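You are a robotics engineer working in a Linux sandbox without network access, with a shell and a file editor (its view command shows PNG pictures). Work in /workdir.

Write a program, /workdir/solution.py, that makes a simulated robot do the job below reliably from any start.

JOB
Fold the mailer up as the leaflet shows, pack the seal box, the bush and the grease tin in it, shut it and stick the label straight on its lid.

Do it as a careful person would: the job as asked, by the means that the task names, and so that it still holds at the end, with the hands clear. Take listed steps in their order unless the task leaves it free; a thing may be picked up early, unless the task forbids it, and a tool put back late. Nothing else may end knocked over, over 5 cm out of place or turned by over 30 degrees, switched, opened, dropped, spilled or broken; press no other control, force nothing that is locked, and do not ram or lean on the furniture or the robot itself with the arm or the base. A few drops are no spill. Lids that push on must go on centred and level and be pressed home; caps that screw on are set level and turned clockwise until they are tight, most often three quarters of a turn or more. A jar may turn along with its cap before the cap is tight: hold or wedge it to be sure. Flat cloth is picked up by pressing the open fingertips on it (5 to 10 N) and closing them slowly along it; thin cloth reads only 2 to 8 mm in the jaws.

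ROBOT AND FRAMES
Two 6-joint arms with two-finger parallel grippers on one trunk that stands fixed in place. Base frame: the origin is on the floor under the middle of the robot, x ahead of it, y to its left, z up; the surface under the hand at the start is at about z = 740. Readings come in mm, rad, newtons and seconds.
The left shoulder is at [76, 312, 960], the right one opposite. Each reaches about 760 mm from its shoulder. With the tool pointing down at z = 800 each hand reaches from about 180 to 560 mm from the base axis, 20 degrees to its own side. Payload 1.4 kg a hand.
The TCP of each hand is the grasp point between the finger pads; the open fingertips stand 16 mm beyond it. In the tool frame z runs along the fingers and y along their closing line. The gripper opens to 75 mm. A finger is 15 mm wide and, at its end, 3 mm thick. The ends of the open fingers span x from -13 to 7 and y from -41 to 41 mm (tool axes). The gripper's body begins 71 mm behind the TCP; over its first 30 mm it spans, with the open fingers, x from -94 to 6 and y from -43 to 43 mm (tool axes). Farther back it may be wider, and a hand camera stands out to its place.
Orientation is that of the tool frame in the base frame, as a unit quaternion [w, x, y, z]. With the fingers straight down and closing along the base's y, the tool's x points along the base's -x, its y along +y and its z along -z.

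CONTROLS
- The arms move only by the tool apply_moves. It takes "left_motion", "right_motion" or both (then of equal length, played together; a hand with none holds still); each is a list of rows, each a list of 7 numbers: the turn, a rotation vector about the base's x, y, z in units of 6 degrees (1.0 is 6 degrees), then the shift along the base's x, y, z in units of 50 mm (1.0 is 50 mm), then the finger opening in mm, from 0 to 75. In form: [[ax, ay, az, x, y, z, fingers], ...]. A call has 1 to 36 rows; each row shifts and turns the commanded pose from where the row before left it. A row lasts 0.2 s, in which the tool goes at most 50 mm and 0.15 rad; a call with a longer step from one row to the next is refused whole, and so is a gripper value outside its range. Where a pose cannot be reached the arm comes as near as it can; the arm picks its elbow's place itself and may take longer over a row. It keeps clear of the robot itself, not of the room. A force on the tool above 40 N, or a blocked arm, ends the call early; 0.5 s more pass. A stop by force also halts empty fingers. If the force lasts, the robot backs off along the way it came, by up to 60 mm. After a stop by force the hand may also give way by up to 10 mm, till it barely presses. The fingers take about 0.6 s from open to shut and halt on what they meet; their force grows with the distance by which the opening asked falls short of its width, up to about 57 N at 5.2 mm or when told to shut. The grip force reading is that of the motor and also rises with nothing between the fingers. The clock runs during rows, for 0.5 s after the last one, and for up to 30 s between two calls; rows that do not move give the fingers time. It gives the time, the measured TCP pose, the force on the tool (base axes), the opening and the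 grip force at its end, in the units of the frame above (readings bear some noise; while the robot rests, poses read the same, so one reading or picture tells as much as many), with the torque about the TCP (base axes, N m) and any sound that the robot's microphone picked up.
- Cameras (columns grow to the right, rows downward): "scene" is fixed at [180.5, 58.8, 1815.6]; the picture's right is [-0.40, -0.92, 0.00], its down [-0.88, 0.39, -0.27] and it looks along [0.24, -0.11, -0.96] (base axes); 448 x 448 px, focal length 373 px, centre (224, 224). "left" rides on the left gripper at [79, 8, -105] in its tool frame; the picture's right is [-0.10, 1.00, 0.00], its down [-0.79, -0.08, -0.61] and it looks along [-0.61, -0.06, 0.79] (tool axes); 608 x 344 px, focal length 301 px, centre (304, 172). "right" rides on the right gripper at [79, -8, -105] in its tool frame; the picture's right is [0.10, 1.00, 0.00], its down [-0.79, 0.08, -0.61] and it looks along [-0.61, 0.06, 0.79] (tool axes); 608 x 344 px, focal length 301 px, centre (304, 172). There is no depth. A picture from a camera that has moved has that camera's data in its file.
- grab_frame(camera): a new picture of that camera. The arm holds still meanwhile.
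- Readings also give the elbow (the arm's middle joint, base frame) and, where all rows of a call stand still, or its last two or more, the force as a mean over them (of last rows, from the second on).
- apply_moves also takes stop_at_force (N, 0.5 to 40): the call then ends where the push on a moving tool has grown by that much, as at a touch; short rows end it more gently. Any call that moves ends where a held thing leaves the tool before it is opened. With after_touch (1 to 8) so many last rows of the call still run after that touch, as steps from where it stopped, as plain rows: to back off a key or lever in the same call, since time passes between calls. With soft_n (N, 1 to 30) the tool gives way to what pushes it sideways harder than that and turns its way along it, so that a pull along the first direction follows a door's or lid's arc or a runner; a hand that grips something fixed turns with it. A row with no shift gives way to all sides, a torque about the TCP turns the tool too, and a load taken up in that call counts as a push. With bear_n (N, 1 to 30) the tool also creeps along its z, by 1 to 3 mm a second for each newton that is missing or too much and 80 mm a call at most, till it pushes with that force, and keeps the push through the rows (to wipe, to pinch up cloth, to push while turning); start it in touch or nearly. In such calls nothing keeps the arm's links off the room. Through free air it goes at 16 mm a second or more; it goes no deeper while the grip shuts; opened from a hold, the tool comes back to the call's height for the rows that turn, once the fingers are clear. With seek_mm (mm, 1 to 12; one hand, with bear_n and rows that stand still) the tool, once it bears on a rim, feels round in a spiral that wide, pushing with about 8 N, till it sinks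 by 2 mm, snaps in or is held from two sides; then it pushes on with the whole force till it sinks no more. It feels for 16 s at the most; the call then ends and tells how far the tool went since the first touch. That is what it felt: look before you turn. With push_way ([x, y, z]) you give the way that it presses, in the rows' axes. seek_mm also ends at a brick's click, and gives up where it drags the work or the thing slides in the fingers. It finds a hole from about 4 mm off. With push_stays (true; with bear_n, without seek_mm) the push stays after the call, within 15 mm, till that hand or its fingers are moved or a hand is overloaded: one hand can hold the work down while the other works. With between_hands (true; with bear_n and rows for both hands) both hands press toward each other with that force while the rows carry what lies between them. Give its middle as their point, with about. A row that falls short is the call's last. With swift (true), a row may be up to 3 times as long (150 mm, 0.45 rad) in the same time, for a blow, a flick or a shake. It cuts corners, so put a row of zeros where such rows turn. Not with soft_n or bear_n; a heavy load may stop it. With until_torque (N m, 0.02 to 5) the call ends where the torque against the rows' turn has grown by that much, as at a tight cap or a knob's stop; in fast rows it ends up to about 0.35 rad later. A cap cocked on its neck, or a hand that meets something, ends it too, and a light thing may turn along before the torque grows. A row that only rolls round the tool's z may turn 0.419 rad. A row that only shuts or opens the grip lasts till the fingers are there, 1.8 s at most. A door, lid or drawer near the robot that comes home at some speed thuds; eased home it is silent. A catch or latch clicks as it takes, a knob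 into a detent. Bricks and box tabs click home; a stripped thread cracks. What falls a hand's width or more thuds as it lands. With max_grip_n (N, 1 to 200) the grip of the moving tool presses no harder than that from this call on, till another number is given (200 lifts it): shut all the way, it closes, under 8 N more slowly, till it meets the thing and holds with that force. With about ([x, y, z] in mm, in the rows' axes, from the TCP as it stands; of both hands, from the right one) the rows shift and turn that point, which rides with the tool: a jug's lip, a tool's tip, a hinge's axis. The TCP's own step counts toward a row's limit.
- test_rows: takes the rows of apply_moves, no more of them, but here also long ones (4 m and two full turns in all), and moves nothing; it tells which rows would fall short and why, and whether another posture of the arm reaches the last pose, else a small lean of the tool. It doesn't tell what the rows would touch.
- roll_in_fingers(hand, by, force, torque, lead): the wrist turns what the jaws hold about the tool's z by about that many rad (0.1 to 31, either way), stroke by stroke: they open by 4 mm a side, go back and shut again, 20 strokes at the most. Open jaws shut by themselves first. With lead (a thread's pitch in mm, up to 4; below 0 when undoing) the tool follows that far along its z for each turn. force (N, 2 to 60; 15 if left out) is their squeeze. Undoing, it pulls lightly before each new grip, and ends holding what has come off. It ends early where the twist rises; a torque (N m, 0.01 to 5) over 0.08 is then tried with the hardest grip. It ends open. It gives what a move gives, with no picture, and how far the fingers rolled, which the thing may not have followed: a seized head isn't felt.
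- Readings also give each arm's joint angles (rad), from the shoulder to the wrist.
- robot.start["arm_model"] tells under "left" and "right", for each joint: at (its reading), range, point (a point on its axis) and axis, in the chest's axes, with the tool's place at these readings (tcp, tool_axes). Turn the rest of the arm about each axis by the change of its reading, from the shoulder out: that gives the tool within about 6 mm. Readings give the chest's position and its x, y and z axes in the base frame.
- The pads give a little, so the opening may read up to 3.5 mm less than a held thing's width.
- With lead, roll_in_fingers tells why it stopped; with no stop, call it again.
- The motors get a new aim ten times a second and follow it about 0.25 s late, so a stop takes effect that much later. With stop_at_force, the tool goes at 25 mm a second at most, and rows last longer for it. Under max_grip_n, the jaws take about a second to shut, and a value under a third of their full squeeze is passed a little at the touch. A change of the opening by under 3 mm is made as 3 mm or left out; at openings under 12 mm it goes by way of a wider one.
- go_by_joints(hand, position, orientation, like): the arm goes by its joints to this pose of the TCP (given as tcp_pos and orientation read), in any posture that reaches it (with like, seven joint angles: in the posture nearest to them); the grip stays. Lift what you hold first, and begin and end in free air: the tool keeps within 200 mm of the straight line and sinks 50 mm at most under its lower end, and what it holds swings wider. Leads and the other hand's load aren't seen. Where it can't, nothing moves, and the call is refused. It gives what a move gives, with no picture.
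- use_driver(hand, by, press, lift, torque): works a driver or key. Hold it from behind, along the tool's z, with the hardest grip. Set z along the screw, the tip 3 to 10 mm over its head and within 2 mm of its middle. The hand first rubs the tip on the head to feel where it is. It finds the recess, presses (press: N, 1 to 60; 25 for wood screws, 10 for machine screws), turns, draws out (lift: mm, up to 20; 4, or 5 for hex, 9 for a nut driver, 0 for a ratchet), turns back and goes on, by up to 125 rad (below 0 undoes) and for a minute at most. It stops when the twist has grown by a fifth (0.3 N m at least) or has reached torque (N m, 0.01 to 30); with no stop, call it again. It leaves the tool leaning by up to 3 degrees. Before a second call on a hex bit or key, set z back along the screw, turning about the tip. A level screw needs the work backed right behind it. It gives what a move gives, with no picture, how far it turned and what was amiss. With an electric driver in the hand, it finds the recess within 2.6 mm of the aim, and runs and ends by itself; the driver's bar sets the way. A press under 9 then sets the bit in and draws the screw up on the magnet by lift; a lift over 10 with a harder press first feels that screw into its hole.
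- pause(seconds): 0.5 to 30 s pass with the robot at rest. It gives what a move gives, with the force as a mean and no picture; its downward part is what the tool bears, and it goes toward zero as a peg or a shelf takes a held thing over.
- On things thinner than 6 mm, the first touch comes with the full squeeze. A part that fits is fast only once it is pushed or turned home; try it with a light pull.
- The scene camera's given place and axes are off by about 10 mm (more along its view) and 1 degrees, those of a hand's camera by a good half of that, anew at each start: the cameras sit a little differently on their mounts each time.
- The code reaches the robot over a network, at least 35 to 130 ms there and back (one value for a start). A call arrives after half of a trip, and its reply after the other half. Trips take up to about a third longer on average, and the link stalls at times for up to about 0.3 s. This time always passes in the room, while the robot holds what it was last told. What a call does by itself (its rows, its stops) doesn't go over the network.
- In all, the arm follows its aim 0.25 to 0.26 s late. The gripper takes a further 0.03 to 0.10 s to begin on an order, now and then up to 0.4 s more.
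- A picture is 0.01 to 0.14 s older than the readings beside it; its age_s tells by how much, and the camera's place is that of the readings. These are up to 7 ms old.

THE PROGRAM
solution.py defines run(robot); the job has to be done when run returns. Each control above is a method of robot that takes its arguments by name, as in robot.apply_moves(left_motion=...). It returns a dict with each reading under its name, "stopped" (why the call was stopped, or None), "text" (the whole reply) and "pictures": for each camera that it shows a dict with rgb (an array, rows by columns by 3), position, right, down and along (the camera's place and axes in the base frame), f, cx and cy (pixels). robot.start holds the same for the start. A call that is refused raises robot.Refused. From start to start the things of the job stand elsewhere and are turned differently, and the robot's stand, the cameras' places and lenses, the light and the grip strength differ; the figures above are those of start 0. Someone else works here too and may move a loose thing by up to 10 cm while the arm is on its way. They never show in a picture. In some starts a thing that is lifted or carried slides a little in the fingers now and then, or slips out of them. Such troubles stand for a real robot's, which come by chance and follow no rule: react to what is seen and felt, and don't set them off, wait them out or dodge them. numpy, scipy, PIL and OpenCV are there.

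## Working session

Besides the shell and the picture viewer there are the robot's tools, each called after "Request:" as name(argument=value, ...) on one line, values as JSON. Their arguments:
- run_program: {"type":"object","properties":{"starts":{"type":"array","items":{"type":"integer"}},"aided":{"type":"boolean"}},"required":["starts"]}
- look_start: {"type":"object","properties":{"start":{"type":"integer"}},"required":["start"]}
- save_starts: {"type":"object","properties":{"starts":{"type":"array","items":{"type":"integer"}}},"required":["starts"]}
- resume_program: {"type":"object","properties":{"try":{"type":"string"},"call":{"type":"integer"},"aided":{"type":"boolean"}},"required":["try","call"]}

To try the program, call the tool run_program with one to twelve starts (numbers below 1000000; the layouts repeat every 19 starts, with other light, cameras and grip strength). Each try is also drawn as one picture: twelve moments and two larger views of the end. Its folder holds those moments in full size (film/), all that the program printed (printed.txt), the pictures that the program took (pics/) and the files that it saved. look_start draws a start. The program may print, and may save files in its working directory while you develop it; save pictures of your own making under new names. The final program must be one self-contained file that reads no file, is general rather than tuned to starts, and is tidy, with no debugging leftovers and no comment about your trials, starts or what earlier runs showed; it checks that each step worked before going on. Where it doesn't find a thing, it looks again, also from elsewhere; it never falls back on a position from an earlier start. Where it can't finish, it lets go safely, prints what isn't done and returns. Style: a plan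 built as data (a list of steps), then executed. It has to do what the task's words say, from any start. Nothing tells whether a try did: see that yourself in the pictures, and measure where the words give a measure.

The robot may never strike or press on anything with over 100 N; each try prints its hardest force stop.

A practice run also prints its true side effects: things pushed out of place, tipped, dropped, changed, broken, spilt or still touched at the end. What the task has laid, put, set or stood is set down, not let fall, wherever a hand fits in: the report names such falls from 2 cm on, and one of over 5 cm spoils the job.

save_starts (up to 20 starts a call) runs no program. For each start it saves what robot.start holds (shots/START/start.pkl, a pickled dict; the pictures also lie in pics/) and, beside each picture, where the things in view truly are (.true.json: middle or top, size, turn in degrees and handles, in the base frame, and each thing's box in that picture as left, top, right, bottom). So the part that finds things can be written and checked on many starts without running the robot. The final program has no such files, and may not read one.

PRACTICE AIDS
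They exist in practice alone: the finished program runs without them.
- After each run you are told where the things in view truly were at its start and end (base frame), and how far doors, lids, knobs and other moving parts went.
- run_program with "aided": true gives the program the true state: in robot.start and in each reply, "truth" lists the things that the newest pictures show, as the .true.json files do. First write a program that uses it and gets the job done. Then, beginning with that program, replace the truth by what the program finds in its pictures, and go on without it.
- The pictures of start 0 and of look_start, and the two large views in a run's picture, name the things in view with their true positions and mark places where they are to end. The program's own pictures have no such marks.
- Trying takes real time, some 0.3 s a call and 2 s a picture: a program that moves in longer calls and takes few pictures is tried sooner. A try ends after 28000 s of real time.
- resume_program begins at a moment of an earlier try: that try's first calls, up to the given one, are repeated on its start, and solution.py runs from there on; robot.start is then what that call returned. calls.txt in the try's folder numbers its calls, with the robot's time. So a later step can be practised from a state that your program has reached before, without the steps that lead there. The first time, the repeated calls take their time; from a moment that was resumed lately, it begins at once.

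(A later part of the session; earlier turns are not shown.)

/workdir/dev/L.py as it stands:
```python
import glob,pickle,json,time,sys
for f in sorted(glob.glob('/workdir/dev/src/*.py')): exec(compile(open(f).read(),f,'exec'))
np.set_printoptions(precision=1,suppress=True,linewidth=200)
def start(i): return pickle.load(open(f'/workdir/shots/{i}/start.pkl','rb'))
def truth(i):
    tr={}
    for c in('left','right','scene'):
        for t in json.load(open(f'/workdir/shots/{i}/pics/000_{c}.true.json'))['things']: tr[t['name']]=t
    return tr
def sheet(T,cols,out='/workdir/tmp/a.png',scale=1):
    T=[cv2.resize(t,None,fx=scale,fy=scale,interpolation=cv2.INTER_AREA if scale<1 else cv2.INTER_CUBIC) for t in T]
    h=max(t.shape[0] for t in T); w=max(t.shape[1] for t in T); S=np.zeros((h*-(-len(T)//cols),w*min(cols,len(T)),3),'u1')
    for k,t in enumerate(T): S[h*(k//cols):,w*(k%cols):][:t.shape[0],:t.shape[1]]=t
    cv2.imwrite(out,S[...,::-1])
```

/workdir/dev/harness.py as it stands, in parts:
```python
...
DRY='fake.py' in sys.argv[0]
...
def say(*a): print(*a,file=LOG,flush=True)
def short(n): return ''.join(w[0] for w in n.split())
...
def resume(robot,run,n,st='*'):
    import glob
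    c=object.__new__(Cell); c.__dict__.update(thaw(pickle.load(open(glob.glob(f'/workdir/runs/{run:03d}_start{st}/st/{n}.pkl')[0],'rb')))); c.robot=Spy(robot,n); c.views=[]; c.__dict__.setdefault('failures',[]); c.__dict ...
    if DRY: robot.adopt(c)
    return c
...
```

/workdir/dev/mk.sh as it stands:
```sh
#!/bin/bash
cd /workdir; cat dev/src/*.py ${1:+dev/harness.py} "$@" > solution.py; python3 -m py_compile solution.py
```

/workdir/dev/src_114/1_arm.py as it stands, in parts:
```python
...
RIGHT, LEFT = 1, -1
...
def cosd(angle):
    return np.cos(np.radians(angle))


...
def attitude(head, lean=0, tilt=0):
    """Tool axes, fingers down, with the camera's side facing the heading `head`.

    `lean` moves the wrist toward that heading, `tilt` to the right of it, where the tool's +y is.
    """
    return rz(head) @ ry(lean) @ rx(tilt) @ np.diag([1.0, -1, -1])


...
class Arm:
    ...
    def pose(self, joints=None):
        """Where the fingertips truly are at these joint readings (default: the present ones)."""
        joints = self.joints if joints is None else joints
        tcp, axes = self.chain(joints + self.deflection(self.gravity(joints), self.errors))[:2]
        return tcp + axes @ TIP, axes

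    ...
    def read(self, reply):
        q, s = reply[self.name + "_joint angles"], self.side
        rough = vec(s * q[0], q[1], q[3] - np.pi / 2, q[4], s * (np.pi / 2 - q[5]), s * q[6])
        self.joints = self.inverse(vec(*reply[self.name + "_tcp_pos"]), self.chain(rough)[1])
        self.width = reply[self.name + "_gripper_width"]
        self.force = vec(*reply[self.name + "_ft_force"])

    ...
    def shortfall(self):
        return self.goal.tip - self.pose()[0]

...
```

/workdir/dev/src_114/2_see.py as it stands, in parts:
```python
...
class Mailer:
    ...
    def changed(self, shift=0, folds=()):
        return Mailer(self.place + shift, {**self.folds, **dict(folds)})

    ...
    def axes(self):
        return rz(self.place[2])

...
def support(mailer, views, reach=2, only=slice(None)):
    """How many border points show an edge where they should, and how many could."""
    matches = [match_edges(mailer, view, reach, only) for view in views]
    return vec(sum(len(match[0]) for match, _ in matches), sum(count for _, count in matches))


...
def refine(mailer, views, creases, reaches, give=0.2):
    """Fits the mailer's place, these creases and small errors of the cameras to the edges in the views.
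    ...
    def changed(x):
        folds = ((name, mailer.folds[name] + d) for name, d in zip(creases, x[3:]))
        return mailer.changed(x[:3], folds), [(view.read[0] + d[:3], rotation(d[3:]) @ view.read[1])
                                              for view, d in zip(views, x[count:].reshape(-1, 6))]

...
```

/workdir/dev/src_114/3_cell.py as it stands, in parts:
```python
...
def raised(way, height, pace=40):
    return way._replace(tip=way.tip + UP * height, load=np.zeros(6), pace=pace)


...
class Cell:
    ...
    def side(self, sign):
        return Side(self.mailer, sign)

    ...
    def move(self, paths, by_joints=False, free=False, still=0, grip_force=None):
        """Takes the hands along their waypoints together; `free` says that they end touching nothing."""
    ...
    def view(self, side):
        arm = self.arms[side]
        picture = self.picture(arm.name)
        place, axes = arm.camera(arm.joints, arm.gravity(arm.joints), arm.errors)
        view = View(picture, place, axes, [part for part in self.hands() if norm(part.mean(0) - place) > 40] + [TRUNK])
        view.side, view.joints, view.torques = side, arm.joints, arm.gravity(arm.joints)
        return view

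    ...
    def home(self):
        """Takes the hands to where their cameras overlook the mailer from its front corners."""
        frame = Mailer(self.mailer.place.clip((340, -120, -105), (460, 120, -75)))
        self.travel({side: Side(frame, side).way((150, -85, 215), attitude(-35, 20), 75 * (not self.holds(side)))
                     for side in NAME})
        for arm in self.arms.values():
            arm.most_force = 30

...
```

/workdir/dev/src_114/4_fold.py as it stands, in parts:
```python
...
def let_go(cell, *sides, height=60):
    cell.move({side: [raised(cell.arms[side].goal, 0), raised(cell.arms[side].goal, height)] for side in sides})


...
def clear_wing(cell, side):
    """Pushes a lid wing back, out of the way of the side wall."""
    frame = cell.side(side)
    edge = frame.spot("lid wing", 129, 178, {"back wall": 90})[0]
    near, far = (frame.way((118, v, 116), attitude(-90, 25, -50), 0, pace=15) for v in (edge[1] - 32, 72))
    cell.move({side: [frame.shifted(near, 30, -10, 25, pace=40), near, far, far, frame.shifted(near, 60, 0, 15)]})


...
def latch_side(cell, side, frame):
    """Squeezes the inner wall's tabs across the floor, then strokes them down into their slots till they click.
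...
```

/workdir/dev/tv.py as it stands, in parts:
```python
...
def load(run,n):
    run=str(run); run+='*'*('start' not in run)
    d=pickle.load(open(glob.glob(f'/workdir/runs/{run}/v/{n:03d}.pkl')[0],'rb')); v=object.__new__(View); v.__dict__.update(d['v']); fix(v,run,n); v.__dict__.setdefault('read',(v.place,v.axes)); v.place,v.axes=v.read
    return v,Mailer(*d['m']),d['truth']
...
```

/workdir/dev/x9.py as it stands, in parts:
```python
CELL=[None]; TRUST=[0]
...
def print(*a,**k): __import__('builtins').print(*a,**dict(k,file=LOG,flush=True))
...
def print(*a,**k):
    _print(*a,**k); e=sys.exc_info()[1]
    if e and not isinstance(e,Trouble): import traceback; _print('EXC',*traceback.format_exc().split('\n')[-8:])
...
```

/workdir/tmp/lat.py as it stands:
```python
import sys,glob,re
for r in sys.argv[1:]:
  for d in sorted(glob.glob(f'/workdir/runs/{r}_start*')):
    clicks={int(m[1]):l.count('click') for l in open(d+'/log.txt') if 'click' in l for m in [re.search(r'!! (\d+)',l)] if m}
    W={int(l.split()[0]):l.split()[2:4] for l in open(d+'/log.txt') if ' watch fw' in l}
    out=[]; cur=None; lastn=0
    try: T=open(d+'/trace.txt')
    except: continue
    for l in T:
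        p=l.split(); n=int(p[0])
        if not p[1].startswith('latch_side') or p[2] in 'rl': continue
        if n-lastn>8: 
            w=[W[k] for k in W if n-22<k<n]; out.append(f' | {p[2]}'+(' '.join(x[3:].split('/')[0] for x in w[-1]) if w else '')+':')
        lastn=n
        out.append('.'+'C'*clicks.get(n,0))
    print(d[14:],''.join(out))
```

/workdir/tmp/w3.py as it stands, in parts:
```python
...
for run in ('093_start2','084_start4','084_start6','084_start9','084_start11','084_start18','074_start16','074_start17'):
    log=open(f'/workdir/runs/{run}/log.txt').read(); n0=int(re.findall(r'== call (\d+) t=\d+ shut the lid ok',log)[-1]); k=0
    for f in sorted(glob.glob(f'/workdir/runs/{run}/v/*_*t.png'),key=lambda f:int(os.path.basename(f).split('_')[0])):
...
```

```bash
cd /workdir; grep -n '^==' runs/114_start131/log.txt | head -30; grep -n '^==' runs/112_start102/log.txt | sed -n 10,18p; grep -n '^==' runs/114_start122/log.txt | sed -n 10,18p; sed -n 135,336p dev/src/1_arm.py | grep -n -A42 'def sample'
```

```text
2:== call 49 t=77 ready
13:== call 96 t=196 bend the back wall up ok
20:== call 127 t=265 lift the back wall ok
23:== call 146 t=320 crease the back wall ok
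30:== call 177 t=377 bend the front wall up ok
34:== call 191 t=409 bend the front wall further ok
40:== call 235 t=481 crease the front wall ok
43:== call 256 t=519 fold the right back ear in ok
46:== call 277 t=556 fold the right front ear in ok
51:== call 311 t=622 fold the left back ear in ok
54:== call 332 t=660 fold the left front ear in ok
61:== call 372 t=743 raise the right outer wall ok
75:== call 456 t=893 roll the right inner wall in FAILED
86:== call 511 t=1005 roll the right inner wall in FAILED
103:== call 590 t=1155 roll the right inner wall in FAILED
114:== call 645 t=1269 roll the right inner wall in FAILED
127:== call 714 t=1406 roll the right inner wall in FAILED
139:== call 773 t=1524 roll the right inner wall in FAILED
152:== call 841 t=1660 roll the right inner wall in FAILED
167:== call 914 t=1803 roll the right inner wall in FAILED
50:== call 304 t=615 fold the left back ear in ok
57:== call 338 t=684 fold the left front ear in ok
70:== call 388 t=792 raise the right outer wall ok
82:== call 453 t=906 roll the right inner wall in FAILED
91:== call 497 t=1002 roll the right inner wall in FAILED
103:== call 555 t=1129 roll the right inner wall in FAILED
114:== call 614 t=1248 roll the right inner wall in FAILED
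121:== call 655 t=1336 roll the right inner wall in FAILED
133:== call 720 t=1464 roll the right inner wall in FAILED
51:== call 298 t=598 fold the left back ear in ok
54:== call 319 t=638 fold the left front ear in ok
67:== call 397 t=802 raise the right outer wall ok
77:== call 460 t=926 roll the right inner wall in ok
82:== call 502 t=1006 raise the left outer wall ok
86:== call 537 t=1064 roll the left inner wall in ok
92:== call 557 t=1105 pack the seal box ok
97:== call 577 t=1140 pack the grease tin ok
103:== call 597 t=1176 pack the bush ok
154:    def sample(self, ways, by_joints=False):
155-        """The path through these waypoints as (joints, opening, wrench), one for each row."""
156-        samples, last, joints = [], self.goal, self.aim
157-        for way in ways:
158-            turn = turn_of(way.axes @ last.axes.T)
159-            end = self.joints_for(way.tip, way.axes)
160-            if by_joints:
161-                between = [self.chain(joints + (end - joints) * k)[:2] for k in np.linspace(0, 1, 9)]
162-                length = 8 * max(norm(b[0] - a[0]) for a, b in zip(between, between[1:]))
163-                angle = 8 * max(norm(turn_of(b[1] @ a[1].T)) for a, b in zip(between, between[1:]))
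164-            else:
165-                length, angle = norm(way.tip - last.tip), norm(turn)
166-            count = int(np.ceil(max(1, length / way.pace, angle / min(6.5, way.pace / 3),
167-                                    norm((way.load - last.load)[:3]) / 3)))
168-            for k in np.arange(1, count + 1) / count:
169-                step = joints + (end - joints) * k if by_joints else self.joints_for(
170-                    last.tip + (way.tip - last.tip) * k, rotation(turn * k) @ last.axes)
171-                samples.append((step, last.grip + (way.grip - last.grip) * k,
172-                                last.load + (way.load - last.load) * k))
173-            last, joints = way, end
174-        return samples
175-
176-    def levers(self, joints):
177-        """The joints' torques for each unit of a wrench at the fingertips."""
178-        tcp, axes, points, directions = self.chain(joints)
179-        return np.c_[np.cross(directions, (tcp + axes @ TIP - points) / 1000), directions]
180-
181-    def wind_up(self, joints, load):
182-        """How far the soft joints must be told to go on for the tool to exert this wrench."""
183-        return self.levers(joints) @ load / JOINT_STIFFNESS
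184-
185-    def shortfall(self):
186-        return self.goal.tip - self.pose()[0]
187-
188-    def lacking_force(self):
189-        """The further force that would bring the fingertips to their goal."""
190-        levers = self.levers(self.joints)[:, :3]
191-        return np.linalg.solve(1000 * levers.T / JOINT_STIFFNESS @ levers + np.eye(3), self.shortfall())
192-
193-    def row(self, joints, grip, load):
194-        self.lag = np.clip(self.lag + 2 * (joints - self.aim), -JOINT_LAG, JOINT_LAG)
195-        self.aim, self.load = joints, load * min(1, self.most_force / (norm(load[:3]) + 1e-9))
196-        tcp, axes = self.chain(joints + self.lag + self.wind_up(joints, self.load))[:2]
```

```bash
cd /workdir; cat > dev/x10.py <<'E'
def peek2(c,s,tag):
    if DRY or type(c) is not Cell: return
    c.view(s); T=dict(c.robot.fresh); a=c.arms[s]
    if not all('mailer right '+k in T for k in('outer wall','wall top','inner wall')): c.view(-s); T.update(c.robot.fresh)
    o,t,i=[T.get('mailer right '+k,{}).get('now',0) for k in('outer wall','wall top','inner wall')]
    say(c.robot.n,tag,(c.mailer.axes.T@(a.pose()[0]-c.mailer.origin)).round().astype(int),(c.mailer.axes.T@-a.shortfall()).round().astype(int),'w',round(a.width,2),'g',round(c.robot.last[a.name+'_grasp_force'],1),'F',(-c.mailer.axes.T@a.force).round().astype(int),*[f"{short(k)}={T['mailer '+k]['now']:.1f}" for k in ('right outer wall','right wall top','right inner wall','front wall','back wall','right front ear','right back ear','right lid wing') if 'mailer '+k in T],'tab %.1f'%(90.8+59.2*cosd(o)+6.6*cosd(o+t)+60*cosd(o+t+i)),'CLICK'*c.clicked)
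def fork(frame, u, height, tilt, grip, inward=0, down=0):
    return frame.way((u, -8, height), attitude(-90, 28, tilt), grip, -1, (-inward, 0, -down), 9)
def roll_side(cell, side):
    frame, first = cell.side(side), -side not in cell.mailer.walled
    (press_ears if first else hold_front_wall)(cell, -side)
    if first and side not in cell.mailer.walled:
        clear_wing(cell, side)
    way = partial(fork, frame)
    entry = way(135 + 52 / np.tan(np.radians(frame.folds["outer wall"])), 24, -55, 35)
    cell.move({side: [raised(entry, 70), raised(entry, 0)]}); peek2(cell,side,'entry')
    for args in (92,48,-55,35,3),(92,49,-55,18,3,3),(92,49,-55,18,3,8),(92,49,-55,18,3,13),(92,49,-55,18,3),(92,46,-50,58,2.5),(92,44,-30,56,2.5),(91,38,0,45,2.5,2),(91,27,0,30,2.5,2):
        cell.move({side:[way(*args)]}); peek2(cell,side,args)
    latch_side(cell, side, frame); peek2(cell,side,'latched')
    (let_go if first else free_front_wall)(cell, -side)
    let_go(cell, side, height=75); peek2(cell,side,'end')
@guard
def run(robot):
    c=resume(robot,114,590,131); CELL[0]=c
    c.home(); roll_side(c,RIGHT)
E
dev/mk.sh dev/x9.py dev/x10.py
```

```text
(no output)
```

Request:
resume_program(try="runs/114_start131", call=590, aided=true)

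```text
start 131: the program ran to its end; ended at 1255 s after 57 calls; force stops 0; side effects: none; picture: runs/117_start131/film.png
truly, at the start (base frame, mm): mailer middle [281.0, -40.0, 741.0], turned -58.0 degrees; seal box middle [272.0, 205.0, 748.0], turned -20.0 degrees; mailer inside top [285.0, -38.0, 743.0], turned -58.0 degrees; bush middle [360.0, 298.0, 749.0], turned 92.0 degrees; grease tin middle [419.0, 224.0, 749.0], turned 143.0 degrees; label middle [431.0, -315.0, 815.0], turned -60.0 degrees; mailer left lid wing middle [368.0, 134.0, 741.0], turned to 0.0 degrees (shut 90.0, open 0.0); mailer left back ear middle [291.0, 98.0, 741.0], turned to 0.0 degrees (shut 90.0, open 0.0); mailer front wall middle [211.0, -84.0, 741.0], turned to 0.0 degrees (shut 90.0, open 0.0); mailer right front ear middle [271.0, -178.0, 741.0], turned to -0.0 degrees (shut 90.0, open 0.0); mailer right outer wall middle [346.0, -142.0, 741.0], turned to -0.0 degrees (shut 90.0, open 0.0); mailer lid middle [421.0, 49.0, 741.0], turned to -0.0 degrees (shut 90.0, open 0.0); mailer back wall middle [352.0, 5.0, 741.0], turned to -0.0 degrees (shut 90.0, open 0.0); mailer tuck flap middle [487.0, 90.0, 741.0], turned to -0.0 degrees (shut 90.0, open 0.0); mailer right wall top middle [363.0, -169.0, 741.0], turned to 0.0 degrees (shut 90.0, open 0.0); mailer left wall top middle [199.0, 90.0, 741.0], turned to 0.0 degrees (shut 90.0, open 0.0)
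truly, at the end (base frame, mm): mailer middle [431.0, 26.0, 741.0], turned -92.0 degrees; mailer inside top [435.0, 26.0, 743.0], turned -92.0 degrees; label middle [431.0, -315.0, 815.0], turned -60.0 degrees; mailer right inner wall middle [427.0, -73.0, 803.0], turned to 72.7 degrees (shut 90.0, open 0.0); mailer left lid wing middle [503.0, 124.0, 853.0], turned to 7.6 degrees (shut 90.0, open 0.0); mailer right wall top middle [426.0, -101.0, 792.0], turned to 38.9 degrees (shut 90.0, open 0.0); mailer right lid wing middle [499.0, -78.0, 852.0], turned to -1.3 degrees (shut 90.0, open 0.0); mailer right front ear middle [384.0, -62.0, 777.0], turned to 85.5 degrees (shut 90.0, open 0.0); mailer right outer wall middle [427.0, -83.0, 765.0], turned to 52.0 degrees (shut 90.0, open 0.0); mailer right back ear middle [463.0, -63.0, 773.0], turned to 89.1 degrees (shut 90.0, open 0.0); mailer left back ear middle [470.0, 117.0, 773.0], turned to 77.5 degrees (shut 90.0, open 0.0); mailer left front ear middle [390.0, 121.0, 777.0], turned to 74.7 degrees (shut 90.0, open 0.0); mailer lid middle [503.0, 23.0, 852.0], turned to -1.1 degrees (shut 90.0, open 0.0); mailer left outer wall middle [436.0, 146.0, 742.0], turned to 0.5 degrees (shut 90.0, open 0.0); mailer left wall top middle [437.0, 179.0, 742.0], turned to 0.5 degrees (shut 90.0, open 0.0); mailer front wall middle [365.0, 28.0, 768.0], turned to 65.3 degrees (shut 90.0, open 0.0)
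truly, parts that move: mailer left lid wing turns from 90 (shut) to 0 (open) degrees: 0 at the start, 0 to 7.6 on the way, 7.6 at the end; mailer left back ear turns from 90 (shut) to 0 (open) degrees: 0 at the start, 0 to 79.4 on the way, 77.5 at the end; mailer front wall turns from 90 (shut) to 0 (open) degrees: 0 at the start, 0 to 86.7 on the way, 65.3 at the end; mailer right front ear turns from 90 (shut) to 0 (open) degrees: -0 at the start, -0 to 94.8 on the way, 85.5 at the end; mailer right outer wall turns from 90 (shut) to 0 (open) degrees: -0 at the start, -0 to 90.6 on the way, 52 at the end; mailer lid turns from 90 (shut) to 0 (open) degrees: -0 at the start, -1.4 to -0 on the way, -1.1 at the end; mailer back wall turns from 90 (shut) to 0 (open) degrees: -0 at the start, -0 to 87.7 on the way, 85.4 at the end; mailer tuck flap turns from 90 (shut) to 0 (open) degrees: -0 at the start, -0.3 to -0 on the way, -0.3 at the end
```

```bash
cd /workdir; cut -c1-220 runs/117_start131/log.txt
```

```text
   aim l [-0.1  1.3 -1.3] -0.1
   598 watch fw=81.3/83.0 bw=81.3/82.9 w 75 37 [-0.2 -2.6 -0.1]
   601 watch fw=85.9/85.6 bw=84.1/85.8 w 75 30 [-0.1 -2.4 -0.1]
604 entry [167 -15  37] [0 0 0] w 35.1 g 0.0 F [ 0  0 -1] row=51.7 rwt=38.6 riw=72.3 fw=86.0 bw=84.1 rfe=84.9 rbe=88.9 tab 70.2 
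606 (92, 48, -55, 35, 3) [ 80 -14  64] [-2  1  3] w 35.1 g 0.8 F [-2  2  1] row=90.4 rwt=38.6 riw=72.3 fw=86.0 rfe=90.4 rbe=90.4 rlw=-1.4 tab 30.3 
608 (92, 49, -55, 18, 3, 3) [ 84 -12  60] [-3  0  4] w 18.8 g 4.3 F [-2  1 -3] row=90.5 rwt=40.2 riw=77.5 fw=85.9 rfe=92.7 rbe=91.9 rlw=-1.4 tab 33.1 
610 (92, 49, -55, 18, 3, 8) [ 84 -12  57] [-3 -1  1] w 19.1 g 5.6 F [-1 -1 -8] row=90.0 rwt=46.5 riw=79.6 fw=85.9 rfe=92.4 rbe=91.9 rlw=-1.4 tab 37.5 
612 (92, 49, -55, 18, 3, 13) [ 85 -13  54] [-2 -2 -2] w 19.7 g 8.2 F [ -2  -2 -13] row=87.9 rwt=59.0 riw=82.9 fw=85.9 rfe=92.4 rbe=91.9 rlw=-1.4 tab 48.7 
614 (92, 49, -55, 18, 3) [ 83 -11  61] [-3  0  5] w 18.8 g 3.6 F [-2  0 -1] row=90.4 rwt=39.5 riw=82.5 fw=86.0 rfe=92.4 rbe=91.9 rlw=-1.4 tab 35.5 
616 (92, 46, -50, 58, 2.5) [ 71 -17  69] [-3  2  4] w 58.3 g 0.3 F [-2 -1  1] row=90.1 rwt=39.2 riw=73.5 fw=86.0 rfe=92.4 rbe=91.9 rlw=-1.4 tab 31.2 
618 (92, 44, -30, 56, 2.5) [ 65 -13  60] [-2  2  4] w 55.7 g 0.9 F [-2 -1  1] row=90.5 rwt=39.2 riw=73.5 fw=86.0 rfe=93.1 rbe=91.9 rlw=-1.4 tab 30.9 
620 (91, 38, 0, 45, 2.5, 2) [67 -6 39] [-1  2  1] w 44.1 g 0.0 F [-3  2 -1] row=90.5 rwt=45.4 riw=84.7 fw=86.0 bw=84.1 rfe=93.0 rbe=92.0 rlw=-1.4 tab 40.0 
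622 (91, 27, 0, 30, 2.5, 2) [74 -6 29] [-2  2  2] w 28.4 g 1.3 F [-1 -1 -1] row=90.6 rwt=53.9 riw=99.3 fw=86.1 bw=84.1 rfe=94.8 rbe=95.2 rlw=-1.4 tab 58.3 
  !! 628 ['stopped in row 15 (right hand): the held thing left the tool; the commanded pose is now the measured one']
644 latched [90 -7 29] [-8 -1 -1] w 74.5 g 1.4 F [1 0 0] row=83.0 rwt=44.4 riw=87.0 fw=85.9 rfe=88.5 rbe=89.2 rlw=-1.3 tab 44.5 
647 end [ 97  -7 103] [-1 -1 -2] w 74.5 g 0.1 F [0 1 1] row=52.0 rwt=38.9 riw=72.7 fw=65.3 rfe=85.5 rbe=89.1 rlw=-1.3 tab 69.6 
```

```bash
cd /workdir; python3 - <<'E'
s=open('dev/x10.py').read()
s=s.replace("(92,49,-55,18,3,3),(92,49,-55,18,3,8),(92,49,-55,18,3,13),(92,49,-55,18,3),","(92,50,-63,18,3,3),(92,48,-63,18,3,10),(92,47,-63,18,3,14),(92,47,-63,18,3,18),(92,49,-63,18,3),")
open('dev/x10.py','w').write(s)
E
dev/mk.sh dev/x9.py dev/x10.py
```

```text
(no output)
```

Request:
resume_program(try="runs/114_start131", call=590, aided=true)

```text
start 131: the program ran to its end; ended at 1264 s after 63 calls; force stops 0; side effects: none; picture: runs/118_start131/film.png
truly, at the start (base frame, mm): mailer middle [281.0, -40.0, 741.0], turned -58.0 degrees; seal box middle [272.0, 205.0, 748.0], turned -20.0 degrees; mailer inside top [285.0, -38.0, 743.0], turned -58.0 degrees; bush middle [360.0, 298.0, 749.0], turned 92.0 degrees; grease tin middle [419.0, 224.0, 749.0], turned 143.0 degrees; label middle [431.0, -315.0, 815.0], turned -60.0 degrees; mailer left lid wing middle [368.0, 134.0, 741.0], turned to 0.0 degrees (shut 90.0, open 0.0); mailer left back ear middle [291.0, 98.0, 741.0], turned to 0.0 degrees (shut 90.0, open 0.0); mailer front wall middle [211.0, -84.0, 741.0], turned to 0.0 degrees (shut 90.0, open 0.0); mailer right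 front ear middle [271.0, -178.0, 741.0], turned to -0.0 degrees (shut 90.0, open 0.0); mailer right outer wall middle [346.0, -142.0, 741.0], turned to -0.0 degrees (shut 90.0, open 0.0); mailer lid middle [421.0, 49.0, 741.0], turned to -0.0 degrees (shut 90.0, open 0.0); mailer back wall middle [352.0, 5.0, 741.0], turned to -0.0 degrees (shut 90.0, open 0.0); mailer tuck flap middle [487.0, 90.0, 741.0], turned to -0.0 degrees (shut 90.0, open 0.0); mailer right wall top middle [363.0, -169.0, 741.0], turned to 0.0 degrees (shut 90.0, open 0.0); mailer left wall top middle [199.0, 90.0, 741.0], turned to 0.0 degrees (shut 90.0, open 0.0)
truly, at the end (base frame, mm): mailer middle [431.0, 25.0, 741.0], turned -92.0 degrees; mailer inside top [435.0, 24.0, 743.0], turned -92.0 degrees; label middle [431.0, -315.0, 815.0], turned -60.0 degrees; mailer right inner wall middle [428.0, -75.0, 803.0], turned to 72.8 degrees (shut 90.0, open 0.0); mailer left lid wing middle [503.0, 123.0, 853.0], turned to 7.6 degrees (shut 90.0, open 0.0); mailer right wall top middle [427.0, -102.0, 792.0], turned to 38.8 degrees (shut 90.0, open 0.0); mailer right lid wing middle [500.0, -79.0, 852.0], turned to -1.1 degrees (shut 90.0, open 0.0); mailer right front ear middle [384.0, -63.0, 777.0], turned to 85.7 degrees (shut 90.0, open 0.0); mailer left back ear middle [469.0, 116.0, 773.0], turned to 77.5 degrees (shut 90.0, open 0.0); mailer left front ear middle [389.0, 120.0, 777.0], turned to 74.7 degrees (shut 90.0, open 0.0); mailer right back ear middle [463.0, -64.0, 773.0], turned to 88.7 degrees (shut 90.0, open 0.0); mailer right outer wall middle [428.0, -84.0, 765.0], turned to 52.0 degrees (shut 90.0, open 0.0); mailer lid middle [502.0, 22.0, 852.0], turned to -1.0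 degrees (shut 90.0, open 0.0); mailer left outer wall middle [435.0, 145.0, 742.0], turned to 0.5 degrees (shut 90.0, open 0.0); mailer left wall top middle [436.0, 178.0, 742.0], turned to 0.5 degrees (shut 90.0, open 0.0); mailer front wall middle [365.0, 27.0, 768.0], turned to 65.3 degrees (shut 90.0, open 0.0)
truly, parts that move: mailer left lid wing turns from 90 (shut) to 0 (open) degrees: 0 at the start, 0 to 7.6 on the way, 7.6 at the end; mailer left back ear turns from 90 (shut) to 0 (open) degrees: 0 at the start, 0 to 79.4 on the way, 77.5 at the end; mailer front wall turns from 90 (shut) to 0 (open) degrees: 0 at the start, 0 to 88.2 on the way, 65.3 at the end; mailer right front ear turns from 90 (shut) to 0 (open) degrees: -0 at the start, -0 to 94.9 on the way, 85.7 at the end; mailer right outer wall turns from 90 (shut) to 0 (open) degrees: -0 at the start, -0 to 90.6 on the way, 52 at the end; mailer lid turns from 90 (shut) to 0 (open) degrees: -0 at the start, -1.2 to -0 on the way, -1 at the end; mailer back wall turns from 90 (shut) to 0 (open) degrees: -0 at the start, -0 to 87.5 on the way, 85.5 at the end; mailer tuck flap turns from 90 (shut) to 0 (open) degrees: -0 at the start, -0.3 to -0 on the way, -0.3 at the end
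```

```bash
cd /workdir; cut -c1-220 runs/118_start131/log.txt
```

```text
   aim l [ 0.1  1.  -1.6] -0.1
   598 watch fw=81.8/83.4 bw=82.1/83.4 w 75 37 [-0.1 -2.   0.1]
   601 watch fw=85.6/85.1 bw=83.9/85.7 w 75 31 [-0.  -2.8 -0.1]
604 entry [167 -15  37] [1 0 0] w 35.1 g 0.0 F [ 0  2 -2] row=51.7 rwt=38.6 riw=72.3 fw=85.7 bw=83.9 rfe=84.9 rbe=88.9 tab 70.2 
606 (92, 48, -55, 35, 3) [ 79 -14  63] [-3  1  2] w 35.1 g 0.6 F [-2  1  0] row=90.4 rwt=38.8 riw=72.3 fw=85.6 rfe=90.5 rbe=90.4 rlw=-1.1 tab 30.4 
608 (92, 50, -63, 18, 3, 3) [ 85 -11  61] [-3  0  3] w 19.1 g 4.2 F [-2  1 -4] row=89.4 rwt=35.6 riw=79.6 fw=85.6 rfe=92.4 rbe=93.3 rlw=-1.1 tab 33.1 
610 (92, 48, -63, 18, 3, 10) [ 85 -12  56] [-2  0  1] w 20.0 g 9.9 F [ -2  -2 -10] row=89.1 rwt=44.7 riw=85.2 fw=85.6 rfe=92.4 rbe=93.3 rlw=-1.1 tab 40.5 
612 (92, 47, -63, 18, 3, 14) [ 87 -13  54] [-1 -1  0] w 20.0 g 10.5 F [ -3  -2 -16] row=86.5 rwt=53.7 riw=85.3 fw=85.7 rfe=91.9 rbe=90.5 rlw=-1.1 tab 47.3 
614 (92, 47, -63, 18, 3, 18) [ 88 -14  51] [ 1 -3 -3] w 20.3 g 12.4 F [ -2  -2 -20] row=85.6 rwt=58.8 riw=79.3 fw=85.7 rfe=89.7 rbe=88.7 rlw=-1.1 tab 46.6 
616 (92, 49, -63, 18, 3) [ 85 -12  63] [-3  0  6] w 18.3 g 0.8 F [-2  0  0] row=90.4 rwt=41.1 riw=74.9 fw=85.8 rfe=90.0 rbe=90.0 rlw=-1.1 tab 32.3 
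618 (92, 46, -50, 58, 2.5) [ 71 -18  68] [-2  1  2] w 57.7 g 0.5 F [-1 -1  2] row=90.4 rwt=40.6 riw=73.4 fw=85.8 rfe=90.0 rbe=90.0 rlw=-1.1 tab 31.4 
620 (92, 44, -30, 56, 2.5) [ 65 -14  60] [-3  0  3] w 57.7 g 0.4 F [-4  2  0] row=90.4 rwt=40.6 riw=73.4 fw=85.8 rfe=90.0 rbe=90.0 rlw=-1.1 tab 31.4 
622 (91, 38, 0, 45, 2.5, 2) [66 -7 38] [-2  1  0] w 45.2 g 0.4 F [-3  1 -1] row=90.5 rwt=45.3 riw=84.5 fw=85.8 bw=83.9 rfe=91.4 rbe=90.9 rlw=-1.1 tab 39.8 
624 (91, 27, 0, 30, 2.5, 2) [74 -7 29] [-2  1  2] w 29.9 g 1.6 F [-2  0 -2] row=90.6 rwt=53.1 riw=98.4 fw=85.8 bw=83.9 rfe=94.9 rbe=94.6 rlw=-1.1 tab 56.8 
  !! 630 ['stopped in row 8 (right hand): the held thing left the tool; the commanded pose is now the measured one']
  !! 643 ['stopped in row 5 (right hand): the held thing left the tool; the commanded pose is now the measured one']
650 latched [92 -7 29] [-6 -1 -1] w 75.1 g 0.1 F [1 0 0] row=84.1 rwt=46.0 riw=88.5 fw=88.2 rfe=88.9 rbe=88.9 rlw=-1.1 tab 45.7 
653 end [ 97  -7 106] [-1 -1  1] w 75.1 g 0.1 F [0 0 1] row=52.0 rwt=38.8 riw=72.8 fw=65.3 rfe=85.7 rbe=88.7 rlw=-1.1 tab 69.6 
```

```bash
cd /workdir; cat tmp/l4.py; cat > tmp/rs.py <<'E'
import sys,glob,re,pickle
for r in sys.argv[1:]:
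  for d in sorted(glob.glob(f'runs/{r}_start*')):
    try: L=open(d+'/log.txt').read()
    except: continue
    out=[]
    for s in('right','left'):
      for pat in (f'raise the {s} outer wall ok',f'roll the {s} inner wall in'):
        m=re.search(r'== call (\d+) t=\d+ '+pat,L)
        if not m: continue
        T={}
        for n in range(int(m[1])-8,int(m[1])+1):
            for f in glob.glob(f'{d}/v/{n:03d}.pkl'): T.update(pickle.load(open(f,'rb'))['truth'])
        out.append('/'.join('%.0f'%T.get(f'mailer {s} {k}',{}).get('now',-9) for k in('outer wall','wall top','inner wall')))
    print(d[5:],*out)
E
python3 tmp/rs.py 112 114; python3 tmp/lat.py 104 107 108 109 110 111 2>/dev/null| cut -c1-110 | grep -v ':....CC.* | L:....CC' | head -30
```

```text
import sys,os; A=sys.argv[1:]; sys.argv=['x']
exec(open('/workdir/dev/tv.py').read())
run=A[0]
for f in sorted(glob.glob(f'/workdir/runs/{run}/v/*.pkl'),key=lambda f:int(os.path.basename(f)[:-4])):
    n=int(os.path.basename(f)[:-4])
    if int(A[1])<=n<=int(A[2]):
        T=pickle.load(open(f,'rb'))['truth']; m=T.get('mailer'); print(n,m and (m['centre'],m['yaw']),' '.join(f"{short(k[7:])}={t['now']:.1f}" for k,t in T.items() if 'now' in t and 'ear' not in k))
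112_start100 50/8/1 90/82/97 49/4/1 90/82/97
112_start101 51/10/1 90/82/98 50/6/1 90/82/97
112_start102 49/8/1 52/43/70
112_start108 50/8/1 90/82/97 50/7/1 90/80/99
112_start111 50/6/1 90/82/97 50/1/1 90/81/98
112_start112 51/7/1 90/82/97 50/6/1 90/82/97
112_start94 50/10/1 90/82/97 50/8/1 90/81/98
112_start95 49/5/1 90/81/98 50/7/1 90/82/97
112_start96 49/1/1 90/83/97 50/8/1 90/81/98
112_start97 49/1/1 90/82/97 50/7/1 90/82/97
112_start98 50/9/1 52/50/62 50/7/1 90/81/98
112_start99 51/5/1 90/81/99 50/7/1 90/81/98
114_start117 50/10/1 90/81/98 50/8/1 90/82/97
114_start120 50/9/1 90/80/99 48/7/1 90/82/97
114_start121 50/8/1 90/80/99 49/7/1 90/82/97
114_start122 50/10/1 90/80/99 50/8/1 90/82/98
114_start123 49/5/1 90/81/98 50/8/1 90/82/97
114_start124 50/6/1 90/80/99 50/1/1 90/81/98
114_start125 50/12/1 90/81/98 50/1/1 90/81/98
114_start126 49/6/1 90/82/97 50/6/1 90/81/98
114_start127 50/7/1 90/82/97 50/7/1 90/83/97
114_start128 50/8/1 90/82/97 50/8/1 90/82/97
114_start129 51/9/1 90/82/97 50/7/1 90/82/97
114_start131 51/8/1 52/39/72
104_start28  | R87.0 83.9:....CC. | L:......
104_start34  | R86.9 84.9:......CC. | L:....CC.
104_start37  | R87.2 84.5:....CC. | L:.........CC.
104_start39  | R88.4 88.7:........CC. | L:....CC.
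104_start46  | R88.5 85.3:..............CC. | L:.....CC.
107_start59  | R88.8 86.7:....CC. | L:.....CC.
107_start60 
107_start65  | R87.2 88.1:......CC. | L:....CC.
107_start68  | R87.8 83.8:........CC.. | L:....CC.
107_start70  | R85.5 86.8:....CC. | L:.....CC.
111_start64  | R87.8 87.0:......CC. | L:....CC..
111_start65  | R84.4 85.0:......CC.. | L:....CC.
111_start69  | R86.2 83.5:.......CC.. | L:....CC.
111_start86  | R86.1 83.3:........CC. | L:....CC.
111_start87  | R86.7 86.0:.......CC. | L:....CC.
111_start91  | R87.9 85.0:.....CC. | L:....CC.
111_start92  | R85.7 86.3:.....CC. | L:...................... | L:................... | L:................... 
111_start93  | R87.0 84.4:.....CC. | L:................... | L:................... | L:................... | L
```

```bash
cd /workdir; cat > tmp/wt.py <<'E'
import sys,glob,re,numpy as np
for r in sys.argv[1:]:
  for d in sorted(glob.glob(f'runs/{r}_start*')):
    try: L=open(d+'/log.txt').read()
    except: continue
    m=re.search(r'raise the right outer wall ok(.*?)roll the right inner wall in (\w+)',L,re.S)
    if not m: continue
    W=re.findall(r'watch fw=(\S+)/(\S+) bw=(\S+)/(\S+) w \d+ (\d+)',m[1])
    print(d[5:].replace('_start','.'),m[2][0],' | '.join('%.0f/%.0f %.0f/%.0f'%tuple(map(float,w[:4])) for w in W))
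E
python3 tmp/wt.py 107 111 112 114; python3 tmp/rs.py 111 | tail -3; grep -n -A48 '^def refine' dev/src/2_see.py; grep -n -A40 '^def settle' dev/src/2_see.py
```

```text
107.57 o 84/83 85/87 | 88/86 86/88
107.59 o 84/83 86/87 | 89/88 87/87
107.62 o 80/86 83/84 | 81/81 86/86 | 86/85 87/86
107.63 o 86/86 85/88
107.64 o 83/82 86/87 | 89/88 86/87
107.65 o 85/84 86/87 | 87/86 85/85 | 89/89 88/87 | 87/87 88/88
107.68 o 85/85 82/85 | 88/88 84/87
107.69 o 85/84 83/85 | 88/88 84/86
107.70 o 81/81 86/86 | 86/85 87/86
107.75 o 86/84 85/84 | 88/88 87/86
107.77 o 87/87 86/85
111.60 o 84/84 84/85 | 88/87 86/86
111.64 o 83/83 86/87 | 88/87 87/88
111.65 o 84/87 85/85
111.69 o 85/84 84/86 | 86/85 84/86
111.78 o 85/84 87/89 | 87/86 85/87
111.82 o 86/85 83/85
111.86 o 85/84 85/87 | 86/86 83/86
111.87 o 84/84 84/85 | 87/87 85/85 | 87/87 86/85
111.90 o 84/84 86/86 | 88/88 88/87
111.91 o 84/84 83/84 | 88/87 85/85
111.92 o 83/83 82/84 | 87/87 85/84 | 86/85 86/85
111.93 o 83/84 86/84 | 86/85 88/86 | 87/87 87/89 | 88/88 86/89 | 87/87 84/87
112.100 o 83/82 84/85 | 87/86 85/84 | 86/85 86/86
112.101 o 87/87 85/85
112.102 F 84/83 86/85 | 88/76 88/87 | 93/76 87/86 | 93/75 81/80 | 93/76 81/80
112.108 o 84/83 85/87 | 88/86 85/86
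112.111 o 79/84 79/80 | 83/83 87/87 | 87/87 88/88
112.112 o 84/83 86/86 | 88/87 87/87
112.94 o 86/85 85/84 | 87/86 87/86
112.95 o 85/88 84/85 | 84/84 85/86 | 88/87 87/88
112.96 o 87/86 86/86
112.97 o 84/83 86/86 | 88/88 88/88
112.98 F 85/84 86/86 | 90/89 88/87 | 90/89 89/88 | 89/88 89/88
112.99 o 81/81 84/84 | 87/86 88/86
114.117 o 84/83 83/85 | 89/87 83/85 | 88/87 84/86
114.120 o 85/85 85/88 | 87/87 83/86
114.121 o 86/86 86/86
114.122 o 85/84 88/88 | 88/87 86/86
114.123 o 85/84 83/85 | 88/87 84/87
114.124 o 84/84 85/86 | 88/88 86/87
114.125 o 80/80 87/86 | 85/85 88/87 | 86/87 87/86
114.126 o 81/81 75/77 | 92/92 75/76 | 88/88 80/79 | 87/87 85/84 | 86/85 88/88
114.127 o 81/81 85/85 | 86/87 88/87
114.128 o 85/84 84/86 | 87/87 86/85
114.129 o 84/83 84/87 | 88/87 83/84 | 88/88 85/87
114.131 F 81/81 77/78 | 88/74 81/80 | 93/74 85/83 | 93/74 82/81 | 93/73 82/82
111_start91 50/8/1 90/81/99 48/4/1 90/82/98
111_start92 49/8/1 90/80/99 50/5/1 23/57/2
111_start93 50/9/1 90/80/99 49/6/1 24/4/-1
292:def refine(mailer, views, creases, reaches, give=0.2):
293-    """Fits the mailer's place, these creases and small errors of the cameras to the edges in the views.
294-
295-    `give` is the weight, in px per mm, that keeps the place where it was. The views take their new poses.
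296-    """
297-    count = 3 + len(creases)
298-    weights = np.r_[np.full(3, give), np.full(len(creases), 0.3), np.tile((1, 1, 1, 4, 4, 4), len(views))]
299-
300-    def changed(x):
301-        folds = ((name, mailer.folds[name] + d) for name, d in zip(creases, x[3:]))
302-        return mailer.changed(x[:3], folds), [(view.read[0] + d[:3], rotation(d[3:]) @ view.read[1])
303-                                              for view, d in zip(views, x[count:].reshape(-1, 6))]
304-
305-    x = np.concatenate([np.zeros(count)] + [np.r_[view.place - view.read[0], turn_of(view.axes @ view.read[1].T)]
306-                                            for view in views])
307-    fitted = mailer
308-    for reach in reaches:
309-        matches = [match_edges(fitted, view, reach)[0] for view in views]
310-        scale = max(reach / 4, 0.8)
311-
312-        def misfit(x):
313-            trial, poses = changed(x)
314-            gaps = np.concatenate([((view.project(trial.points(numbers, flat), *pose) - found) * across).sum(1)
315-                                   for view, pose, (numbers, flat, found, across) in zip(views, poses, matches)])
316-            return np.r_[np.sign(gaps) * np.sqrt(np.log1p((gaps / scale) ** 2)) * min(scale, 1), x * weights]
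317-
318-        x = least_squares(misfit, x, max_nfev=8).x
319-        fitted, poses = changed(x)
320-        for view, pose in zip(views, poses):
321-            view.place, view.axes = pose
322-    return fitted
323-
324-
325-def carried_by(*creases):
326-    """The numbers of the panels that turn with these creases."""
327-    family = list(creases)
328-    for name, panel in PANELS.items():
329-        family += [name] * (panel.parent in family)
330-    return [list(PANELS).index(name) for name in family]
331-
332-
333-def surprise(mailer, guess):
334-    """What it counts against a mailer that its creases are not as guessed, in border points."""
335-    return 2 * sum(np.log1p(((angle - guess.folds[name]) / 6) ** 2) for name, angle in mailer.folds.items())
336-
337-
338-def climb(guess, views, ranges):
339-    """Shifts a guess and turns its creases, in ever smaller steps, for as long as it covers the card better."""
340-    def merit(trial):
367:def settle(guess, views, ranges):
368-    """Fits a guess at the mailer to the views. Returns its likeness, the mailer and the views with their new poses.
369-
370-    The creases named in `ranges` may be anywhere within them, and other bent ones may have sprung back a little.
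371-    """
372-    views, fast = [copy(view) for view in views], {name: a for side in guess.walled for name, a in rolled_in(side).items()}
373-    fast.update({f"{name} lid wing": 90 for name in NAME.values() if guess.folds["lid"] > 72})
374-    bent = {name: (min(a, 0.75 * a) - 6, max(a, 0.75 * a) + 6) for name, a in guess.folds.items() if abs(a) > 3}
375-    ranges = {name: ranges.get(name) or bent[name] for name in PANELS
376-              if name in {**bent, **ranges} and name not in fast and not name.endswith("top")}
377-    guess = guess.changed(folds=fast)
378-    mailer = refine(climb(guess, views, ranges), views, list(ranges), (6, 3))
379-    for name, limits in ranges.items():
380-        mailer = scan_crease(mailer, guess, views, name, *limits)
381-    mailer = refine(mailer, views, list(ranges), (4, 3))
382-    mailer = mailer.changed(folds={name: np.clip(mailer.folds[name], *limits) for name, limits in ranges.items()})
383-    return likeness(mailer, guess, views), mailer, views
384-
385-
386-def track(guesses, views, ranges):
387-    """The mailer as the views show it, and the share of its edges that they bear out."""
388-    _, mailer, views = max((settle(guess, views, ranges) for guess in guesses), key=lambda entry: entry[0])
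389-    found, sought = support(mailer, views)
390-    return mailer, found / max(sought, 100)
391-
392-
393-def locate_camera(mailer, view):
394-    """The camera's pose from the blank's outline, with a weight matrix for it; None if it won't fit."""
395-    place, axes, x = view.place, view.axes, np.zeros(6)
396-    for reach in (36, 24, 14, 8, 4, 3):
397-        (numbers, flat, found, across), count = match_edges(mailer, view, reach)
398-        if len(found) < 40:
399-            return None
400-        points = mailer.points(numbers, flat)
401-
402-        def misfit(x):
403-            pixels = view.project(points, place + x[:3], rotation(x[3:] / 3.5) @ axes)
404-            return np.r_[((pixels - found) * across).sum(1), x * reach / 150]
405-
406-        fit = least_squares(misfit, x, loss="cauchy", f_scale=reach / 5)
407-        x = fit.x
```

```bash
cd /workdir; cat > tmp/w2.py <<'E'
import sys,re; A=sys.argv[1:]; sys.argv=['x']
exec(open('/workdir/dev/tv.py').read())
for run in A:
    L=open(f'runs/{run}/log.txt').read()
    m=re.search(r'raise the right outer wall ok(.*?)roll the right inner wall in (\w+)',L,re.S)
    for n,a,b in re.findall(r'(\d+) watch fw=(\S+)/\S+ bw=(\S+)/',m[1])[:3]:
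        n=int(n); out=[]
        for g in (80,83,86,89):
            V=[load(run,k) for k in(n-1,n)]; M=V[0][1]; V=[v[0] for v in V]
            folds={name: angle for name, angle in M.folds.items() if name.endswith(("ear", "lid"))}|{'front wall':g,'back wall':g}
            r=refine(M.changed(folds=folds),V,list(folds),(12,6,3)); s=support(r,V)
            out.append('%.0f,%.0f(%d/%d)'%(r.folds['front wall'],r.folds['back wall'],*s))
        print(run,n,a,b,*out,flush=True)
E
OMP_NUM_THREADS=1 python3 tmp/w2.py 114_start131 112_start102 114_start126 107_start62 112_start111 112_start95 114_start120 107_start68 111_start65
```

```text
114_start131 393 81.2 77.0 84,78(308/399) 82,78(296/357) 81,78(285/351) 81,78(285/351)
114_start131 396 87.9 81.3 74,81(301/380) 87,81(412/490) 88,82(442/493) 88,82(432/479)
114_start131 399 92.6 84.7 74,83(288/397) 92,85(397/476) 92,85(398/477) 92,85(401/478)
112_start102 396 83.7 86.2 82,85(261/303) 83,85(262/301) 83,85(260/299) 83,86(263/291)
112_start102 399 87.9 88.2 76,87(275/338) 76,86(271/341) 87,87(333/365) 88,87(332/364)
112_start102 402 92.6 86.6 76,85(274/352) 76,85(275/349) 92,86(366/413) 93,86(368/401)
114_start126 393 81.3 75.1 85,77(393/457) 82,77(357/382) 81,77(346/377) 81,78(350/379)
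114_start126 396 92.5 74.8 73,75(360/415) 92,76(451/502) 92,78(479/501) 92,77(464/500)
114_start126 399 87.9 79.6 88,80(466/522) 88,81(489/511) 88,81(487/509) 88,82(484/509)
107_start62 367 80.2 82.9 83,82(250/312) 83,83(252/308) 86,84(281/360) 83,84(231/301)
107_start62 370 81.4 86.0 83,85(255/304) 81,85(249/289) 81,86(249/290) 87,86(350/414)
107_start62 373 85.7 86.6 85,86(319/365) 85,87(318/366) 85,87(317/363) 85,87(322/365)
112_start111 405 78.8 79.4 83,80(248/314) 84,80(264/342) 85,81(271/349) 81,81(230/296)
112_start111 408 82.6 87.4 83,87(242/296) 83,87(245/296) 83,88(242/291) 83,90(261/292)
112_start111 411 86.6 88.2 75,87(245/333) 87,88(375/426) 87,88(371/421) 87,88(373/426)
112_start95 391 85.3 83.9 84,83(307/352) 88,84(346/387) 87,85(347/369) 85,85(322/343)
112_start95 394 83.9 85.4 78,84(299/350) 85,84(302/346) 84,87(320/344) 84,87(319/343)
112_start95 397 88.0 86.9 77,85(329/396) 87,86(334/379) 87,87(342/379) 87,89(360/376)
114_start120 432 85.2 84.9 74,84(222/307) 85,88(261/294) 85,88(265/296) 85,88(269/299)
114_start120 435 87.0 83.3 74,82(234/328) 85,85(253/320) 87,86(345/378) 87,86(347/382)
107_start68 357 85.3 82.1 74,81(286/397) 85,84(338/388) 85,85(337/387) 85,85(340/389)
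107_start68 360 87.8 83.8 74,83(285/388) 88,83(417/483) 88,86(431/476) 88,86(431/474)
111_start65 398 84.4 85.0 76,83(270/312) 86,85(290/319) 84,86(263/282) 84,86(245/259)
```

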